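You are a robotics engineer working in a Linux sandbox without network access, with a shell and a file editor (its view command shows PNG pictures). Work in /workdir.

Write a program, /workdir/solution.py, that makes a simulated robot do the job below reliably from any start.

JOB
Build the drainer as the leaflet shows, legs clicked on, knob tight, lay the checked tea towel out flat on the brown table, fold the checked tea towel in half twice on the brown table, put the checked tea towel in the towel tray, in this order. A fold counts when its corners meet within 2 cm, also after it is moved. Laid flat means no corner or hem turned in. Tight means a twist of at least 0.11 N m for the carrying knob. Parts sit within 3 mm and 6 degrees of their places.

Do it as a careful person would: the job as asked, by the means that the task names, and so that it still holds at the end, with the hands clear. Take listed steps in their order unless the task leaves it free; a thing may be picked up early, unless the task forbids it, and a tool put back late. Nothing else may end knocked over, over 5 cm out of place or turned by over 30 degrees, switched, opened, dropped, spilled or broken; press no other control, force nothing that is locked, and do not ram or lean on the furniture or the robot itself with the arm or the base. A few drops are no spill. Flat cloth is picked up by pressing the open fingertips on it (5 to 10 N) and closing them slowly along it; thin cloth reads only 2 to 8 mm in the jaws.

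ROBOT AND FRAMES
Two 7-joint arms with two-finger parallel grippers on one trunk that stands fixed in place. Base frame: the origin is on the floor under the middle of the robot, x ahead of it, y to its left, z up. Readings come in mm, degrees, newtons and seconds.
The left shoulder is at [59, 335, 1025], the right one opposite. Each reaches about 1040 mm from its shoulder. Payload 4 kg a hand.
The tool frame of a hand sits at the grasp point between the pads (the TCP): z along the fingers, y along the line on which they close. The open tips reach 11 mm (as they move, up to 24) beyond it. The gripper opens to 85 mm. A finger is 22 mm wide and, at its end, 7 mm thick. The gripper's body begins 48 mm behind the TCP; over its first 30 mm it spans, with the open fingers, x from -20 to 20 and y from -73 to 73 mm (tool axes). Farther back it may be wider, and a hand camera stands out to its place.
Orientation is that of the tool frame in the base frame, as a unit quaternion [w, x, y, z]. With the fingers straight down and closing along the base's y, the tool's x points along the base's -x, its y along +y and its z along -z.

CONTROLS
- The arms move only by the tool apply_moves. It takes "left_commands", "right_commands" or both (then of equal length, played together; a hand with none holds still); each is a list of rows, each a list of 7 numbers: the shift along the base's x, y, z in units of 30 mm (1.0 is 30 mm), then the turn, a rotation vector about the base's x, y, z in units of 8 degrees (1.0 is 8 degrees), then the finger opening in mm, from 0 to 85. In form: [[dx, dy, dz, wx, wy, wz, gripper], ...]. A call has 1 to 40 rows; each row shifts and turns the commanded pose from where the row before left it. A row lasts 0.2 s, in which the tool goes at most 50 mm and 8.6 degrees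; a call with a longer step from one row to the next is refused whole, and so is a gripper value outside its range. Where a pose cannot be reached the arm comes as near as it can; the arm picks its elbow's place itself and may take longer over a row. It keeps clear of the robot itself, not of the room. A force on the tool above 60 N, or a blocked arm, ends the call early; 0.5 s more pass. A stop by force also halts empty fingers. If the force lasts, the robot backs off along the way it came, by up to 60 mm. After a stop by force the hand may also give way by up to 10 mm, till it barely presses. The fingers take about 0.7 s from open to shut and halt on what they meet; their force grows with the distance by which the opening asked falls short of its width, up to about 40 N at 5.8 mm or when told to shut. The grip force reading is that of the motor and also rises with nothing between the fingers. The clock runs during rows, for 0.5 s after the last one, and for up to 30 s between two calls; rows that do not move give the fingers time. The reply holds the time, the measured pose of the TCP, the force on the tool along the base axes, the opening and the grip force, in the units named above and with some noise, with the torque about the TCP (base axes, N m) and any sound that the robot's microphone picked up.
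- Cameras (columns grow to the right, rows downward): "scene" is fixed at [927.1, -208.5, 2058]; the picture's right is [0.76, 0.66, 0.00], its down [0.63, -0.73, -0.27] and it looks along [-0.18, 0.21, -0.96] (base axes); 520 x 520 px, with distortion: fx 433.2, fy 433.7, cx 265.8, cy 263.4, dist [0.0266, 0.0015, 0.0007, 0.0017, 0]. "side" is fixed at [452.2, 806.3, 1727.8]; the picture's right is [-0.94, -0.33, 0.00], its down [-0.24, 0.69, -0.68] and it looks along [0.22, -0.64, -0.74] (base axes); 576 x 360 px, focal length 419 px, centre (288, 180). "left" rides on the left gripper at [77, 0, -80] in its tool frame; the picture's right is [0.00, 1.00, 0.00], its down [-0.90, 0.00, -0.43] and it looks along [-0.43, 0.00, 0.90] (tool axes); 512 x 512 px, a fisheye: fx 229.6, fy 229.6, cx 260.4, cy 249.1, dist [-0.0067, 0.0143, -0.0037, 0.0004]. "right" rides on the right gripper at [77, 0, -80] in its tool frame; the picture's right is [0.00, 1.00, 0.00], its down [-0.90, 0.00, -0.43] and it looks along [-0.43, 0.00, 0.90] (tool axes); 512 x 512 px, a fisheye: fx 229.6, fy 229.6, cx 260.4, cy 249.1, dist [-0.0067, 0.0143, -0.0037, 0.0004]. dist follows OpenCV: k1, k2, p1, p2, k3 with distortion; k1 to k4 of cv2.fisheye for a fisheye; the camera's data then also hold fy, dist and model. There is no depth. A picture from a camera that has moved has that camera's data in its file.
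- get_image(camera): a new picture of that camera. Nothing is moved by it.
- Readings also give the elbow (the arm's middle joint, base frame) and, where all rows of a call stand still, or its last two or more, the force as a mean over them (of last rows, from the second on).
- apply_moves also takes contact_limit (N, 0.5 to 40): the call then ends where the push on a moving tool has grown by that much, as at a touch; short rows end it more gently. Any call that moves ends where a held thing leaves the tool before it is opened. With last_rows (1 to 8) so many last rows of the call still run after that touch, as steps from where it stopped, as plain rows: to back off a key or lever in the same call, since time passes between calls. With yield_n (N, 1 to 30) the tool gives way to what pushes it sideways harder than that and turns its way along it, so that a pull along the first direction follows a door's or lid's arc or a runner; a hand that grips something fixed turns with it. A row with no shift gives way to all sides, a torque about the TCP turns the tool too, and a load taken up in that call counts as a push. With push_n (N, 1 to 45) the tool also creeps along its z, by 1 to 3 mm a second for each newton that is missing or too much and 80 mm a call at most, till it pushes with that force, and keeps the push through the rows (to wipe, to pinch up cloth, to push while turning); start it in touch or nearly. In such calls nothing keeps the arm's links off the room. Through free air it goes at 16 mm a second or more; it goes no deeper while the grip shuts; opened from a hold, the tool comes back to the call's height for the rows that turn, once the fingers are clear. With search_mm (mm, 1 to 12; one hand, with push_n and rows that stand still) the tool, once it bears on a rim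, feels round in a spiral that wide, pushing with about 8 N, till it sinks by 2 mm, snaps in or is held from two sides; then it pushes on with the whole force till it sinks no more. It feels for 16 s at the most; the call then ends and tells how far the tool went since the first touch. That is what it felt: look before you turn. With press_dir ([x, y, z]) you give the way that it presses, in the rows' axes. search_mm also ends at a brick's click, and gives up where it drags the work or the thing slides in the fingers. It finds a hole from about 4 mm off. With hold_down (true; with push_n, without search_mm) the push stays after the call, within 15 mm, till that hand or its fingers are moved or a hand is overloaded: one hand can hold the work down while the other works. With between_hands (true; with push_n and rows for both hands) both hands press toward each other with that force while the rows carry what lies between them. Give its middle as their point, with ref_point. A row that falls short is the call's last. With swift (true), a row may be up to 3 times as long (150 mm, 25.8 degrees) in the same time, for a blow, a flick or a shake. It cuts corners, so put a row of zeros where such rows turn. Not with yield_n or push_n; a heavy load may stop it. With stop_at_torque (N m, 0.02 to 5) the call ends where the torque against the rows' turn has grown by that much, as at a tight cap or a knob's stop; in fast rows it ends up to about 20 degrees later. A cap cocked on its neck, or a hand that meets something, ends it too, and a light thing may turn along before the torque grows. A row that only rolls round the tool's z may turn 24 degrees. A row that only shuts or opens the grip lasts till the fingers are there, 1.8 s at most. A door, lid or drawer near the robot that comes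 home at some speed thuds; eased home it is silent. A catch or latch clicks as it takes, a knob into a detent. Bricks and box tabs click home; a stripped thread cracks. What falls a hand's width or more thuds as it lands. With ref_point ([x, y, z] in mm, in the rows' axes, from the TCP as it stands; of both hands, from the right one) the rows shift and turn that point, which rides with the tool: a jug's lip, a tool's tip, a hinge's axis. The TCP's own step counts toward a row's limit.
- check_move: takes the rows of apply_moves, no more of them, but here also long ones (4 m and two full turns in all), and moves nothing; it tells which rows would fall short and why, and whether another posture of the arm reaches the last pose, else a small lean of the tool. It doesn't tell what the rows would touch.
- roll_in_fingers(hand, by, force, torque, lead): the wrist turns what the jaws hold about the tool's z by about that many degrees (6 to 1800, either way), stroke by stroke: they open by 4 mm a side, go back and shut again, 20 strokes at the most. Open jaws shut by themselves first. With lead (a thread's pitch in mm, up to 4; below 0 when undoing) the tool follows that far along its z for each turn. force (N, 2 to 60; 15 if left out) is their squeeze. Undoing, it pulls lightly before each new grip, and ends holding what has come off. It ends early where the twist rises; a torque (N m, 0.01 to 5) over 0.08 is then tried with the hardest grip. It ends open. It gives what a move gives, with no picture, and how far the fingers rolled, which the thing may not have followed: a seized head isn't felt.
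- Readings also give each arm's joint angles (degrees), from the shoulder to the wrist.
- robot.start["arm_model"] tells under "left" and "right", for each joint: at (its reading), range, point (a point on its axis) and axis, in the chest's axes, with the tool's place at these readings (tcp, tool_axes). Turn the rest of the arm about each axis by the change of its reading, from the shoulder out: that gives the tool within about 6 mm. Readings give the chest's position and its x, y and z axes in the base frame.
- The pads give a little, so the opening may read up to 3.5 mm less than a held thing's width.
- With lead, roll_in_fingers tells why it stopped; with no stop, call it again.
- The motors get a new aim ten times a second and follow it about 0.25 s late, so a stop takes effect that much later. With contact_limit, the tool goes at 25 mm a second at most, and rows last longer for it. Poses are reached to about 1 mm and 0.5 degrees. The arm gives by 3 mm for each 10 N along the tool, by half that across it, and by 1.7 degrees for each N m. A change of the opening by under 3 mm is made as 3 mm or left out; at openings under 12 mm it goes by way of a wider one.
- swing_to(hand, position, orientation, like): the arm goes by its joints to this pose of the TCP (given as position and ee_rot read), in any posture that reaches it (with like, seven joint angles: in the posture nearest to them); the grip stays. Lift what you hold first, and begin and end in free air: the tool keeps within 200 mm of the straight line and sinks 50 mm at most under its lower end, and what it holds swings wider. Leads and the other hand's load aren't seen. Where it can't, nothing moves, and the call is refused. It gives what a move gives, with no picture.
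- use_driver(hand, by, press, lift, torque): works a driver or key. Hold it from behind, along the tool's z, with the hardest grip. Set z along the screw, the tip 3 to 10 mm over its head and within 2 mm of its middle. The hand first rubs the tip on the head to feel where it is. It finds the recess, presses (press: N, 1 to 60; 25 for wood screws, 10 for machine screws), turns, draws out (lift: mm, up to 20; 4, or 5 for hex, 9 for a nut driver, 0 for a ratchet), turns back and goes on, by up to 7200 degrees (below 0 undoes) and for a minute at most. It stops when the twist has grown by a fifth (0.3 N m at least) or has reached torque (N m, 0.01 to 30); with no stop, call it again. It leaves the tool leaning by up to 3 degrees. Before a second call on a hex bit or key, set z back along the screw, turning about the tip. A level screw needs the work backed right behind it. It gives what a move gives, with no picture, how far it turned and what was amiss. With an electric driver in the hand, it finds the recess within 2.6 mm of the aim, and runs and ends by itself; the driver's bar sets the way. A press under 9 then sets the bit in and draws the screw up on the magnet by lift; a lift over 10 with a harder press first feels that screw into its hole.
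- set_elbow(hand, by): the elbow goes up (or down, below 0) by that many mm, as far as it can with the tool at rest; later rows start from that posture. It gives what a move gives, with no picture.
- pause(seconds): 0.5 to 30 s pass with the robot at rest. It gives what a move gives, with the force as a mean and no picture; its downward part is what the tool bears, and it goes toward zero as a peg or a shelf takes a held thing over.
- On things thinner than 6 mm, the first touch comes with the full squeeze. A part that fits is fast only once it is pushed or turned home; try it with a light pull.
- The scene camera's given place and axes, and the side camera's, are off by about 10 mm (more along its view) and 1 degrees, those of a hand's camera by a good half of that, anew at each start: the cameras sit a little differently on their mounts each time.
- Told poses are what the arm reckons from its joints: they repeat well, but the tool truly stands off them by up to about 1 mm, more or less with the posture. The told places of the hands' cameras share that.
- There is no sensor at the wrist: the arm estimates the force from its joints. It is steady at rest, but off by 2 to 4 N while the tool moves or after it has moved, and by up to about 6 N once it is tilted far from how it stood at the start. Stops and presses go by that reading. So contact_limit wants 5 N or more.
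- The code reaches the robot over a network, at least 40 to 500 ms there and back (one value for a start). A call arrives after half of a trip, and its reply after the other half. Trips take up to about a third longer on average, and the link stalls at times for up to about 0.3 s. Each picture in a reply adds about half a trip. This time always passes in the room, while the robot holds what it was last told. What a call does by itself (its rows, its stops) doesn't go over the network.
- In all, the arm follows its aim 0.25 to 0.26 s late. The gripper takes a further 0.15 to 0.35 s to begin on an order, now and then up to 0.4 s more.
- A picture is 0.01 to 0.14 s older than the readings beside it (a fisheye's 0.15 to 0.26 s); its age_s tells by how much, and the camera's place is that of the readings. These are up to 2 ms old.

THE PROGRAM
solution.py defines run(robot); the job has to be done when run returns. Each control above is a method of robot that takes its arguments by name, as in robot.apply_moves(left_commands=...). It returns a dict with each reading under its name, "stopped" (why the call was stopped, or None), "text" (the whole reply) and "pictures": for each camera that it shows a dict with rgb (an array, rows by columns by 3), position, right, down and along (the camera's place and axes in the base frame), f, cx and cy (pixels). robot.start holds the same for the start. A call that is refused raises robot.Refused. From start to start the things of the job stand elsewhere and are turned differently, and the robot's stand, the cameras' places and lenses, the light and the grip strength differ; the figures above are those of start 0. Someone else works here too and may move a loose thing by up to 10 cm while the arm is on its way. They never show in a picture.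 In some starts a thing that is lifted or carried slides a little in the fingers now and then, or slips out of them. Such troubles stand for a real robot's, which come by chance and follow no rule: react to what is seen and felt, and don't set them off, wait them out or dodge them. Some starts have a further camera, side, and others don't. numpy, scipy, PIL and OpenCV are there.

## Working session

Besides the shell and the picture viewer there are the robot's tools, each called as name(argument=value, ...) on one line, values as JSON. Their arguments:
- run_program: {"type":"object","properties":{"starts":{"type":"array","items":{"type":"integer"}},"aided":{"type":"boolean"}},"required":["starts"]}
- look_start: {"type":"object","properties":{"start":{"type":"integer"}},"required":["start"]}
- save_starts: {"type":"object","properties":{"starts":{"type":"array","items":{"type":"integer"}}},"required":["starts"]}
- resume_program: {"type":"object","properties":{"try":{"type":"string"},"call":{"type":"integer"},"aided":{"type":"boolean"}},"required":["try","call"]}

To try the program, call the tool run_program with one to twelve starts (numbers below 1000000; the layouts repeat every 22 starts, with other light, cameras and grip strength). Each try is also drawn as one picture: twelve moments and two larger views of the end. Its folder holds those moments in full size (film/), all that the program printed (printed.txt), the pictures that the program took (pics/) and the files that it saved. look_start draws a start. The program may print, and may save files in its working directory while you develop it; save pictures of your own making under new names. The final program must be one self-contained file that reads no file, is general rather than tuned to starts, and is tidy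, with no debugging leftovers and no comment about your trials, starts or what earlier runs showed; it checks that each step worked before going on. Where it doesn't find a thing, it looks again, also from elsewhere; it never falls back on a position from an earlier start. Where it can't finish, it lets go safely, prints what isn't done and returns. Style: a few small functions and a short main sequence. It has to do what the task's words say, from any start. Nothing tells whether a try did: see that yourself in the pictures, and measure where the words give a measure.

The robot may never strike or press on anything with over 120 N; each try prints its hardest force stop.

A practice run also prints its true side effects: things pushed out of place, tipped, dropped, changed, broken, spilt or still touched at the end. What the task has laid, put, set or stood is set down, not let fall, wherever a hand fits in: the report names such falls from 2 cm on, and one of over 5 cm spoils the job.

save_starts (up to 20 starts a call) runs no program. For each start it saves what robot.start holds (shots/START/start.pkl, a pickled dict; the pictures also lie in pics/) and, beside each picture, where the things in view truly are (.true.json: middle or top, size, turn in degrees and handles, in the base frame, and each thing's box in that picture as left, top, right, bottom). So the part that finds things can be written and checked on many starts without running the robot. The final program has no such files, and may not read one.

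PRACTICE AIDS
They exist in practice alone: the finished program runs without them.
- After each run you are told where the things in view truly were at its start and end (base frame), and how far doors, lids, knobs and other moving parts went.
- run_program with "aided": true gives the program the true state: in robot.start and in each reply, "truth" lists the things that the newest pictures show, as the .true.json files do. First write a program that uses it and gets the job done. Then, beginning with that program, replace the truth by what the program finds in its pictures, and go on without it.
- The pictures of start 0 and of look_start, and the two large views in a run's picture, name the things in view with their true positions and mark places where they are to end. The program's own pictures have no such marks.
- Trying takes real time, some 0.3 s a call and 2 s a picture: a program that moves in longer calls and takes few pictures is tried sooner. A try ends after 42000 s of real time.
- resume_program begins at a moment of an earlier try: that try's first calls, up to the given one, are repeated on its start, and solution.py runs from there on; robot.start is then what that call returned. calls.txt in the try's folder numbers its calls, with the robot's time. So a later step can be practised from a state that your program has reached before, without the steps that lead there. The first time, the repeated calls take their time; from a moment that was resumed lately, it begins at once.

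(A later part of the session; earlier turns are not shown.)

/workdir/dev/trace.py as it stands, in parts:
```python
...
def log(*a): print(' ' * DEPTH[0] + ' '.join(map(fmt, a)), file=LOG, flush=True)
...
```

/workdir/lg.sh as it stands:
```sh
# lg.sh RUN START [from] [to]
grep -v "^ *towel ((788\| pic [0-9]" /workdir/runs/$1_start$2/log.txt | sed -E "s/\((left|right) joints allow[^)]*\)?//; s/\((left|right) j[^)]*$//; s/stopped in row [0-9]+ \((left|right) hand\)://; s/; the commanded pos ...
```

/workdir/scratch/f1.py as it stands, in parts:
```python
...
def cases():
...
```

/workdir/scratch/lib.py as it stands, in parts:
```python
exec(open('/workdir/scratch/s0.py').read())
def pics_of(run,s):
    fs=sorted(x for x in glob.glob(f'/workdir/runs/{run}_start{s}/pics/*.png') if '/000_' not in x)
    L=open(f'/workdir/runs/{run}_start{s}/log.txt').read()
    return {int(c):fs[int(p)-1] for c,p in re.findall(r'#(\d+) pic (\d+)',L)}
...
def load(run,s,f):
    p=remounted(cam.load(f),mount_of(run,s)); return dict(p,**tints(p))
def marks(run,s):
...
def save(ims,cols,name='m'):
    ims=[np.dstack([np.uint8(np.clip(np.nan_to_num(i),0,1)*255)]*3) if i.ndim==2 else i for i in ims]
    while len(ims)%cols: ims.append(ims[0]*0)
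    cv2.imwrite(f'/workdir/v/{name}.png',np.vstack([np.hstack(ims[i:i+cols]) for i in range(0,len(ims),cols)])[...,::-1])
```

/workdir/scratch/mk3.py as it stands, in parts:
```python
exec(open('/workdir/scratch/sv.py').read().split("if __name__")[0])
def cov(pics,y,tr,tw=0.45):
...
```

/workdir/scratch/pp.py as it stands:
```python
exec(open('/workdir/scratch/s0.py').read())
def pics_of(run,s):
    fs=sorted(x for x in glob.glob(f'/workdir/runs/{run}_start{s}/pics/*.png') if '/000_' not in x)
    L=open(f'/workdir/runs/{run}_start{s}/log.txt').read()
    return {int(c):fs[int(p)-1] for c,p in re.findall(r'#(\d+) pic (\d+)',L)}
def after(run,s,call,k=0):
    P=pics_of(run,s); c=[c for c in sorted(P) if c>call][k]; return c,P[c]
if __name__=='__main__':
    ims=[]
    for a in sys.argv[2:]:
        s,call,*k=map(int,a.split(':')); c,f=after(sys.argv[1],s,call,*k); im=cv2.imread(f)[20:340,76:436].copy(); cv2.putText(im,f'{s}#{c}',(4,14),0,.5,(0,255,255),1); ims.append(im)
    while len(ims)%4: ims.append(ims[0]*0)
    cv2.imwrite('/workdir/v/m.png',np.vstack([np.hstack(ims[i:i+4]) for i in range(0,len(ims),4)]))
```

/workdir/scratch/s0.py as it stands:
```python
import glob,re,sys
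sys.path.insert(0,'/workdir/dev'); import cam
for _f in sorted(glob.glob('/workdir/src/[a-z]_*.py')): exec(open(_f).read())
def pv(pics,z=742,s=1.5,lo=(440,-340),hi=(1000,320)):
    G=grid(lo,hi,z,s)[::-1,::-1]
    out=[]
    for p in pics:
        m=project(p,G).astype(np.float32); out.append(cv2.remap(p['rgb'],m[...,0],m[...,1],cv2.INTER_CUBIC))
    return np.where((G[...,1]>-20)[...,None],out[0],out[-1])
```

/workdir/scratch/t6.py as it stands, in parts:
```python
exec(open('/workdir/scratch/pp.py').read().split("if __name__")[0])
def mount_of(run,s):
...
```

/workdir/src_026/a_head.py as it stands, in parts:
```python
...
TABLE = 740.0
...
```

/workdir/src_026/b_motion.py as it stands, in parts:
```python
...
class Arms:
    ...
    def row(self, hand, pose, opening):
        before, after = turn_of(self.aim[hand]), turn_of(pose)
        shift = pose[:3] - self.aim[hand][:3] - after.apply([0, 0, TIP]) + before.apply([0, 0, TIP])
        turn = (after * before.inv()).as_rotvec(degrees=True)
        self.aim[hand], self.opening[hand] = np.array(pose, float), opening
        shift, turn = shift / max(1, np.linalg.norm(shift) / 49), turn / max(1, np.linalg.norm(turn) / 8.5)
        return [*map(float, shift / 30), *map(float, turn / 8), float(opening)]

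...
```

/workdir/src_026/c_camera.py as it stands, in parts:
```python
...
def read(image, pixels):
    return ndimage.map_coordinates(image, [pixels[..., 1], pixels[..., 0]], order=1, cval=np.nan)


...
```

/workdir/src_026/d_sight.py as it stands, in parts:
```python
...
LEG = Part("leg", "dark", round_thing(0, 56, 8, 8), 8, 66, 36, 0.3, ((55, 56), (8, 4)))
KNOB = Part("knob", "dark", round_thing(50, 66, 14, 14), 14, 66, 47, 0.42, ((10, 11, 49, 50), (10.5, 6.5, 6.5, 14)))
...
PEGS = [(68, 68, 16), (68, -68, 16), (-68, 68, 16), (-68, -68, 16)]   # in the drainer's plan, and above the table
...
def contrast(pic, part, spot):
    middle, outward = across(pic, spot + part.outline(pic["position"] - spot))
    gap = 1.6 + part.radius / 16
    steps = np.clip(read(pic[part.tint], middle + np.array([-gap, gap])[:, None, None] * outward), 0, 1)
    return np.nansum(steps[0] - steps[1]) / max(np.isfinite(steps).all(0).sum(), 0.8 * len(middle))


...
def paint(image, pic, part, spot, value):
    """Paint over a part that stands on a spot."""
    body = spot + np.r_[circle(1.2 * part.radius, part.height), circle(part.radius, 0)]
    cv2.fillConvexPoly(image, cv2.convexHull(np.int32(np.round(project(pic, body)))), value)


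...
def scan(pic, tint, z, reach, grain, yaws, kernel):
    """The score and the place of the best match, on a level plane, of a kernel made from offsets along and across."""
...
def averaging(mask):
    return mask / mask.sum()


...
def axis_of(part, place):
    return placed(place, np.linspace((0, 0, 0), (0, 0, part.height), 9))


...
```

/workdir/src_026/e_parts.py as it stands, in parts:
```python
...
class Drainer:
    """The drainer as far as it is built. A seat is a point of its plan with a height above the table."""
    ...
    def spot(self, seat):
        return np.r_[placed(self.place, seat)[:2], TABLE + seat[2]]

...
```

View /workdir/v/m.png

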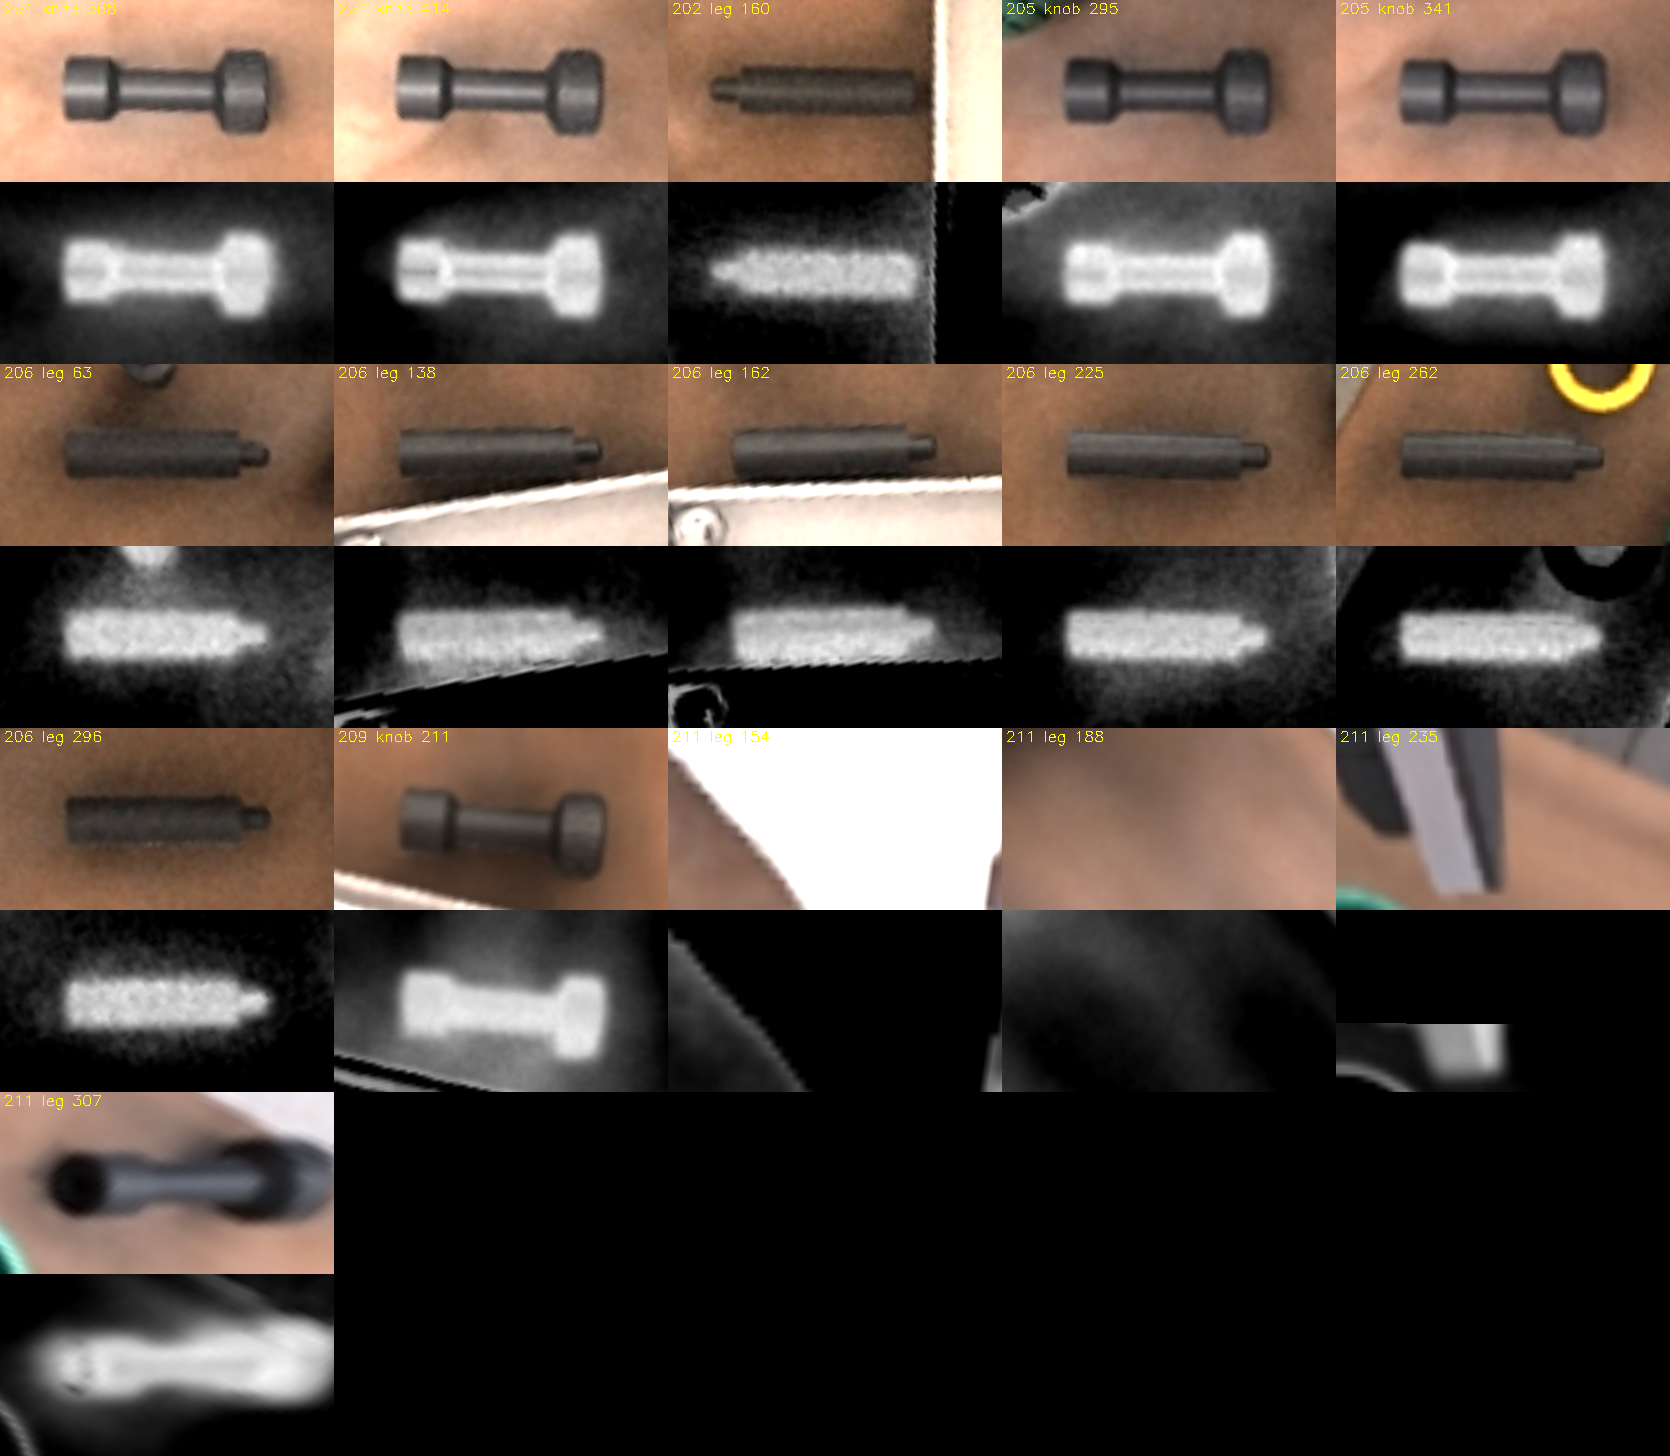

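```bash
cd /workdir; sh lg.sh 027 202 | awk '/#150 /,/#175 /' | grep -E "fallen|pic|find_stray|standing" | cut -c1-150; cat > scratch/f2.py <<'E'
exec(open('/workdir/scratch/f1.py').read().split("if __name__")[0])
for s,part,c,f,pl in cases():
    if s==211: continue
    p=load('027',s,f); row=[]
    for K in (LEG,KNOB):
        def kernel(x,y):
            beyond = np.maximum(abs(x) - K.height / 2, abs(y) - np.interp(x + K.height / 2, *K.profile))
            return averaging(abs(beyond + 3.5) < 3) - averaging(abs(beyond - 4) < 3)
        for d in (0,180):
            sc,q=scan(p,'dark',TABLE+K.radius,40,1.2,pl[3]+d+np.arange(-10,11,5),kernel); row.append('%.2f'%sc)
    print(s,part,c,*row,np.round(p['position'][:2]-axis_of(LEG,pl).mean(0)[:2]))
E
python3 scratch/f2.py; ls runs/027_start211/pics | wc -l; grep -c " pic " runs/027_start211/log.txt; ls runs/027_start211/pics | sed -n '1,3p;400,404p'
```

```text
201 knob 368 0.40 0.38 0.53 0.46 [ 6. -6.]
201 knob 414 0.45 0.42 0.58 0.51 [  4. -10.]
202 leg 160 0.50 0.49 0.42 0.42 [-3. -4.]
205 knob 295 0.38 0.37 0.52 0.45 [ 2. -2.]
205 knob 341 0.45 0.42 0.58 0.51 [ 2. -2.]
206 leg 63 0.54 0.49 0.42 0.42 [-2. -6.]
206 leg 138 0.49 0.48 0.39 0.45 [ 0. -4.]
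206 leg 162 0.59 0.56 0.45 0.46 [-1. -7.]
206 leg 225 0.55 0.51 0.43 0.42 [-2. -6.]
206 leg 262 0.61 0.57 0.50 0.46 [-2. -6.]
206 leg 296 0.58 0.54 0.45 0.45 [ 0. -7.]
209 knob 211 0.36 0.34 0.46 0.41 [-0.  5.]
526
268
000_left.json
000_left.png
000_right.json
742_left.png
745_left.json
745_left.png
748_left.json
748_left.png
```

```bash
cd /workdir; grep -m3 "pic [0-9]* left" runs/027_start211/log.txt; ls runs/027_start211/pics | sed -n '7,14p' | tr '\n' ' '; grep "pic [0-9]* " runs/027_start211/log.txt | tail -2;  ls runs/027_start211/pics | tail -2; sed -i "s|^def pics_of(run,s):|def pics_of(run,s):\n    return {int(f.split('/')[-1].split('_')[0]):f for f in glob.glob(f'/workdir/runs/{run}_start{s}/pics/*.png')}\ndef pics_by_index(run,s):|" scratch/lib.py; cat > scratch/f2.py <<'E'
exec(open('/workdir/scratch/f1.py').read().split("if __name__")[0])
import pickle
C=[(s,part,c,load('027',s,f),pl) for s,part,c,f,pl in cases()]
def A(K):
    def kernel(x,y):
        beyond = np.maximum(abs(x) - K.height / 2, abs(y) - np.interp(x + K.height / 2, *K.profile))
        return averaging(abs(beyond + 3.5) < 3) - averaging(abs(beyond - 4) < 3)
    return kernel
def B(K):
    def kernel(x,y):
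        inside = (abs(x) < K.height / 2) & (abs(y) < np.interp(x + K.height / 2, *K.profile))
        depth = ndimage.distance_transform_edt(inside) - ndimage.distance_transform_edt(~inside)
        w = np.exp(-(depth / 3) ** 2) * (1 + 3 * (abs(x) > K.height / 2 - 15))
        return averaging(w * (depth>0)) - averaging(w * (depth<0))
    return kernel
def D(K):
    def kernel(x,y):
        inside = np.float32((abs(x) < K.height / 2) & (abs(y) < np.interp(x + K.height / 2, *K.profile)))
        k = (cv2.GaussianBlur(inside,(0,0),1.2)-cv2.GaussianBlur(inside,(0,0),3)) * (1 + 2 * (abs(x) > K.height / 2 - 15))
        return averaging(np.maximum(k,0)) - averaging(np.maximum(-k,0))
    return kernel
for s,part,c,p,pl in C:
    row=[]
    for F in (A,B,D):
      for K in (LEG,KNOB):
        for d in (0,180):
            sc,q=scan(p,'dark',TABLE+K.radius,40,1.2 if F is A else .8,pl[3]+d+np.arange(-9,10,3),F(K)); row.append('%.2f'%sc)
      row.append('|')
    print(s,part,c,*row)
E
python3 scratch/f2.py
```

```text
  #5 pic 1 left
  #8 pic 2 left
 #11 pic 3 left
000_side.json 000_side.png 008_left.json 008_left.png 011_left.json 011_left.png 015_left.json 015_left.png  #1011 pic 258 scene
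  #1013 pic 259 scene
996_scene.json
996_scene.pngTraceback (most recent call last):
  File "/workdir/scratch/f2.py", line 3, in <module>
    C=[(s,part,c,load('027',s,f),pl) for s,part,c,f,pl in cases()]
                                                          ~~~~~^^
  File "<string>", line 13, in cases
KeyError: 160
```

```bash
cd /workdir; python3 - <<'E'
import re
for p in ('scratch/lib.py','scratch/pp.py','scratch/sv.py'):
    s=open(p).read()
    s=re.sub(r"def pics_of\(run,s\):\n    return \{int\(f.split.*\ndef pics_by_index","def pics_of",s)
    s=s.replace("fs=sorted(x for x in glob.glob(f'/workdir/runs/{run}_start{s}/pics/*.png') if '/000_' not in x)","fs=sorted((x for x in glob.glob(f'/workdir/runs/{run}_start{s}/pics/*.png') if '/000_' not in x),key=lambda x:int(x.split('/')[-1].split('_')[0]))")
    open(p,'w').write(s)
E
python3 scratch/f2.py
```

```text
201 knob 368 0.40 0.38 0.53 0.46 | 0.17 0.15 0.27 0.20 | 0.23 0.22 0.35 0.26 |
201 knob 414 0.45 0.42 0.58 0.51 | 0.19 0.19 0.32 0.24 | 0.26 0.27 0.41 0.31 |
202 leg 160 0.50 0.50 0.43 0.42 | 0.23 0.25 0.20 0.18 | 0.30 0.35 0.22 0.20 |
205 knob 295 0.38 0.37 0.52 0.45 | 0.16 0.16 0.28 0.21 | 0.23 0.23 0.36 0.27 |
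205 knob 341 0.45 0.42 0.58 0.51 | 0.19 0.17 0.32 0.24 | 0.26 0.24 0.41 0.31 |
206 leg 63 0.54 0.49 0.42 0.42 | 0.29 0.22 0.17 0.16 | 0.38 0.29 0.20 0.20 |
206 leg 138 0.49 0.48 0.40 0.46 | 0.25 0.21 0.18 0.21 | 0.33 0.27 0.21 0.24 |
206 leg 162 0.59 0.57 0.47 0.48 | 0.29 0.26 0.21 0.20 | 0.39 0.33 0.25 0.23 |
206 leg 225 0.55 0.51 0.43 0.42 | 0.31 0.23 0.19 0.18 | 0.40 0.30 0.23 0.21 |
206 leg 262 0.61 0.57 0.50 0.46 | 0.33 0.26 0.22 0.19 | 0.45 0.34 0.26 0.23 |
206 leg 296 0.58 0.54 0.45 0.45 | 0.31 0.24 0.18 0.18 | 0.42 0.31 0.22 0.22 |
209 knob 211 0.34 0.34 0.45 0.43 | 0.14 0.14 0.23 0.21 | 0.19 0.19 0.31 0.28 |
211 leg 154 0.57 0.52 0.42 0.43 | 0.31 0.24 0.18 0.17 | 0.42 0.32 0.21 0.20 |
211 leg 188 0.57 0.53 0.44 0.44 | 0.32 0.24 0.18 0.18 | 0.42 0.30 0.21 0.21 |
211 leg 235 0.61 0.57 0.48 0.47 | 0.34 0.27 0.21 0.19 | 0.45 0.34 0.24 0.23 |
211 leg 307 0.43 0.42 0.59 0.50 | 0.18 0.19 0.33 0.24 | 0.24 0.26 0.41 0.30 |
```

```bash
cd /workdir; grep -n "find_stray\|= standing 748\|< locate" runs/027_start211/log.txt | awk -F: '$1>330 && $1<520' | cut -c1-140 | head -30; grep -B6 "< find_stray (\[705" runs/027_start211/log.txt | cut -c1-120 | head -12;  grep -B14 "< find_stray (\[630" runs/027_start202/log.txt | grep "pic\|stand"| cut -c1-120
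```

```text
343:   > find_stray  leg  
346:    = standing 748.00 ((cup,[639.9,138.6]),(cup,[662.3,219.7]),(leg,[542.8,174.3]))
351:    = standing 748.00 ((cup,[660.4,222.8]),(leg,[557.2,457.6]),(leg,[676.3,345.2]),(leg,[628.5,221.3]))
356:    = standing 748.00 ((cup,[665.7,221.3]),(leg,[699.0,457.5]))
361:    = standing 748.00 ((cup,[665.0,223.5]),(leg,[697.2,458.7]))
366:    = standing 748.00 ((cup,[643.7,136.7]),(cup,[706.7,70.2]),(cup,[666.7,218.2]),(leg,[555.4,160.0]),(leg,[707.5,319.4]))
371:    = standing 748.00 ((cup,[643.4,138.4]),(cup,[705.8,72.0]),(leg,[557.1,169.3]))
376:    = standing 748.00 ((cup,[660.0,217.2]),(cup,[637.6,136.5]),(knob,[529.2,45.2]),(leg,[532.5,159.7]),(leg,[649.3,176.2]))
381:    = standing 748.00 ((cup,[660.6,211.9]),(cup,[638.1,132.1]),(knob,[529.8,20.4]),(leg,[531.7,138.0]),(leg,[548.7,173.5]),(leg,[550.1,5
386:    = standing 748.00 ((cup,[658.6,210.8]),(cup,[636.2,131.2]),(knob,[524.2,25.6]),(leg,[542.7,170.5]),(leg,[528.8,140.2]))
393:   < find_stray ([548.1,181.8,748.0,245.0,38.0,81.6],<76>)
412:   > find_stray  leg  
415:    = standing 748.00 ((cup,[639.9,138.9]),(cup,[662.5,220.0]),(leg,[572.8,243.8]))
420:    = standing 748.00 ((cup,[660.6,222.0]),(leg,[571.6,245.1]),(leg,[557.3,456.2]),(leg,[628.0,221.1]))
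425:    = standing 748.00 ((cup,[665.8,221.0]),(leg,[574.8,245.0]))
430:    = standing 748.00 ((cup,[643.8,136.7]),(cup,[706.8,70.0]),(cup,[666.8,218.3]),(leg,[576.1,242.4]),(leg,[707.6,319.3]))
435:    = standing 748.00 ((cup,[643.5,138.7]),(cup,[705.9,72.5]),(leg,[574.7,242.2]),(leg,[705.8,320.5]))
442:   < find_stray ([705.8,320.5,748.0,0.0,0.0,0.0],<84>)
453:   > find_stray  leg  
456:    = standing 748.00 ((cup,[640.4,138.6]),(cup,[662.8,219.8]),(leg,[573.3,243.7]))
461:    = standing 748.00 ((cup,[660.3,222.3]),(leg,[571.5,245.4]),(leg,[628.6,220.7]),(leg,[556.4,456.4]))
466:    = standing 748.00 ((cup,[665.5,221.4]),(leg,[574.7,245.5]))
471:    = standing 748.00 ((cup,[706.6,70.1]),(cup,[643.5,136.4]),(cup,[666.6,218.3]),(leg,[574.7,241.6]))
476:    = standing 748.00 ((cup,[660.0,217.7]),(cup,[637.6,136.9]),(knob,[529.2,44.9]),(leg,[571.6,242.7]))
481:    = standing 748.00 ((cup,[660.6,211.9]),(cup,[638.3,132.1]),(knob,[530.0,20.5]),(leg,[571.9,238.5]),(leg,[550.5,50.4]))
486:    = standing 748.00 ((cup,[666.6,211.7]),(cup,[643.7,132.3]),(cup,[707.9,65.9]),(knob,[555.0,18.6]),(leg,[574.4,239.5]),(leg,[561.9,24
491:    = standing 748.00 ((cup,[666.3,206.1]),(cup,[643.9,126.2]),(cup,[706.4,60.3]),(cup,[684.2,-149.6]),(leg,[693.2,-255.0]),(leg,[572.5,
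496:    = standing 748.00 ((cup,[701.0,59.9]),(cup,[661.0,206.6]),(cup,[638.3,126.5]),(leg,[572.0,236.5]),(leg,[550.4,28.7]),(leg,[526.1,-5.
501:    = standing 748.00 ((cup,[658.7,205.1]),(cup,[636.2,125.4]),(leg,[571.2,235.9]),(leg,[544.5,27.2]),(ring,[624.4,-173.5]))
508:   < find_stray ([550.4,38.6,748.0,240.0,45.0,77.9],<80>)
    = fallen None
    = fallen None
    = standing 740.00 ((cup,[705.8,62.6]),(cup,[640.8,130.8]),(cup,[664.6,215.0]),(leg,[570.4,239.6]),(leg,[705.7,321.3]
    #267 420s l [548.1,138.6,959.2] w 32.3/0 F [0.4,1.0,0.9] q[10,34,-19,77,11,70,-8] e293   (left joints allow a turn a
    #269 pic 68 left
    = standing 740.00 ((cup,[664.5,213.7]),(cup,[640.9,130.7]),(cup,[707.5,61.7]),(knob,[538.3,10.7]),(leg,[571.7,241.6]
   < find_stray ([705.8,320.5,748.0,0.0,0.0,0.0],<84>)
    #52 pic 15 left
    = standing 748.00 ((cup,[673.3,118.6]),(leg,[630.5,289.4]),(leg,[582.3,142.7]),(leg,[652.2,180.0]))
    #55 pic 16 left
    = standing 748.00 ((cup,[674.4,116.6]),(knob,[595.3,63.2]),(leg,[630.7,289.8]),(leg,[583.2,142.5]),(leg,[651.9,185.0
    = standing 740.00 ((cup,[676.5,111.3]),(knob,[594.0,54.1]),(leg,[630.8,289.8]),(leg,[581.4,136.9]),(leg,[653.0,181.5
    #58 pic 17 left
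    = standing 740.00 ((cup,[676.7,111.2]),(cup,[673.0,23.1]),(cup,[761.7,248.1]),(knob,[596.1,55.0]),(leg,[652.7,184.0]
```

```bash
cd /workdir; cat > scratch/f3.py <<'E'
exec(open('/workdir/scratch/lib.py').read())
L=open('/workdir/runs/027_start211/log.txt').read().split('\n'); c=int(re.search(r'#(\d+) pic',L[433])[1]); print(c)
P=pics_of('027',211); p=load('027',211,P[c]); M=marks('027',211); D=Drainer([m[2] for m in M if m[1]<c][-1]); D.mounted=[(LEG,PEGS[0])]; print(D.place,D.spot(PEGS[0]))
d0=p['dark'].copy(); paint(p['dark'],p,LEG,D.spot(PEGS[0]),0); print(contrast(p,LEG,np.array([705.8,320.5,748])))
q=load('027',202,pics_of('027',202)[55])
cr=lambda im:cv2.resize(np.nan_to_num(im[120:290,170:350]),None,fx=2,fy=2)
save([cr(p['rgb']),cr(d0),cr(p['dark']),cr(q['rgb'])],4)
E
python3 scratch/f3.py
```

```text
266
[626.2 373.6 756.    1.9   0.    0. ] [691.90806255 443.81716681 756.        ]
0.2214900084904262
```

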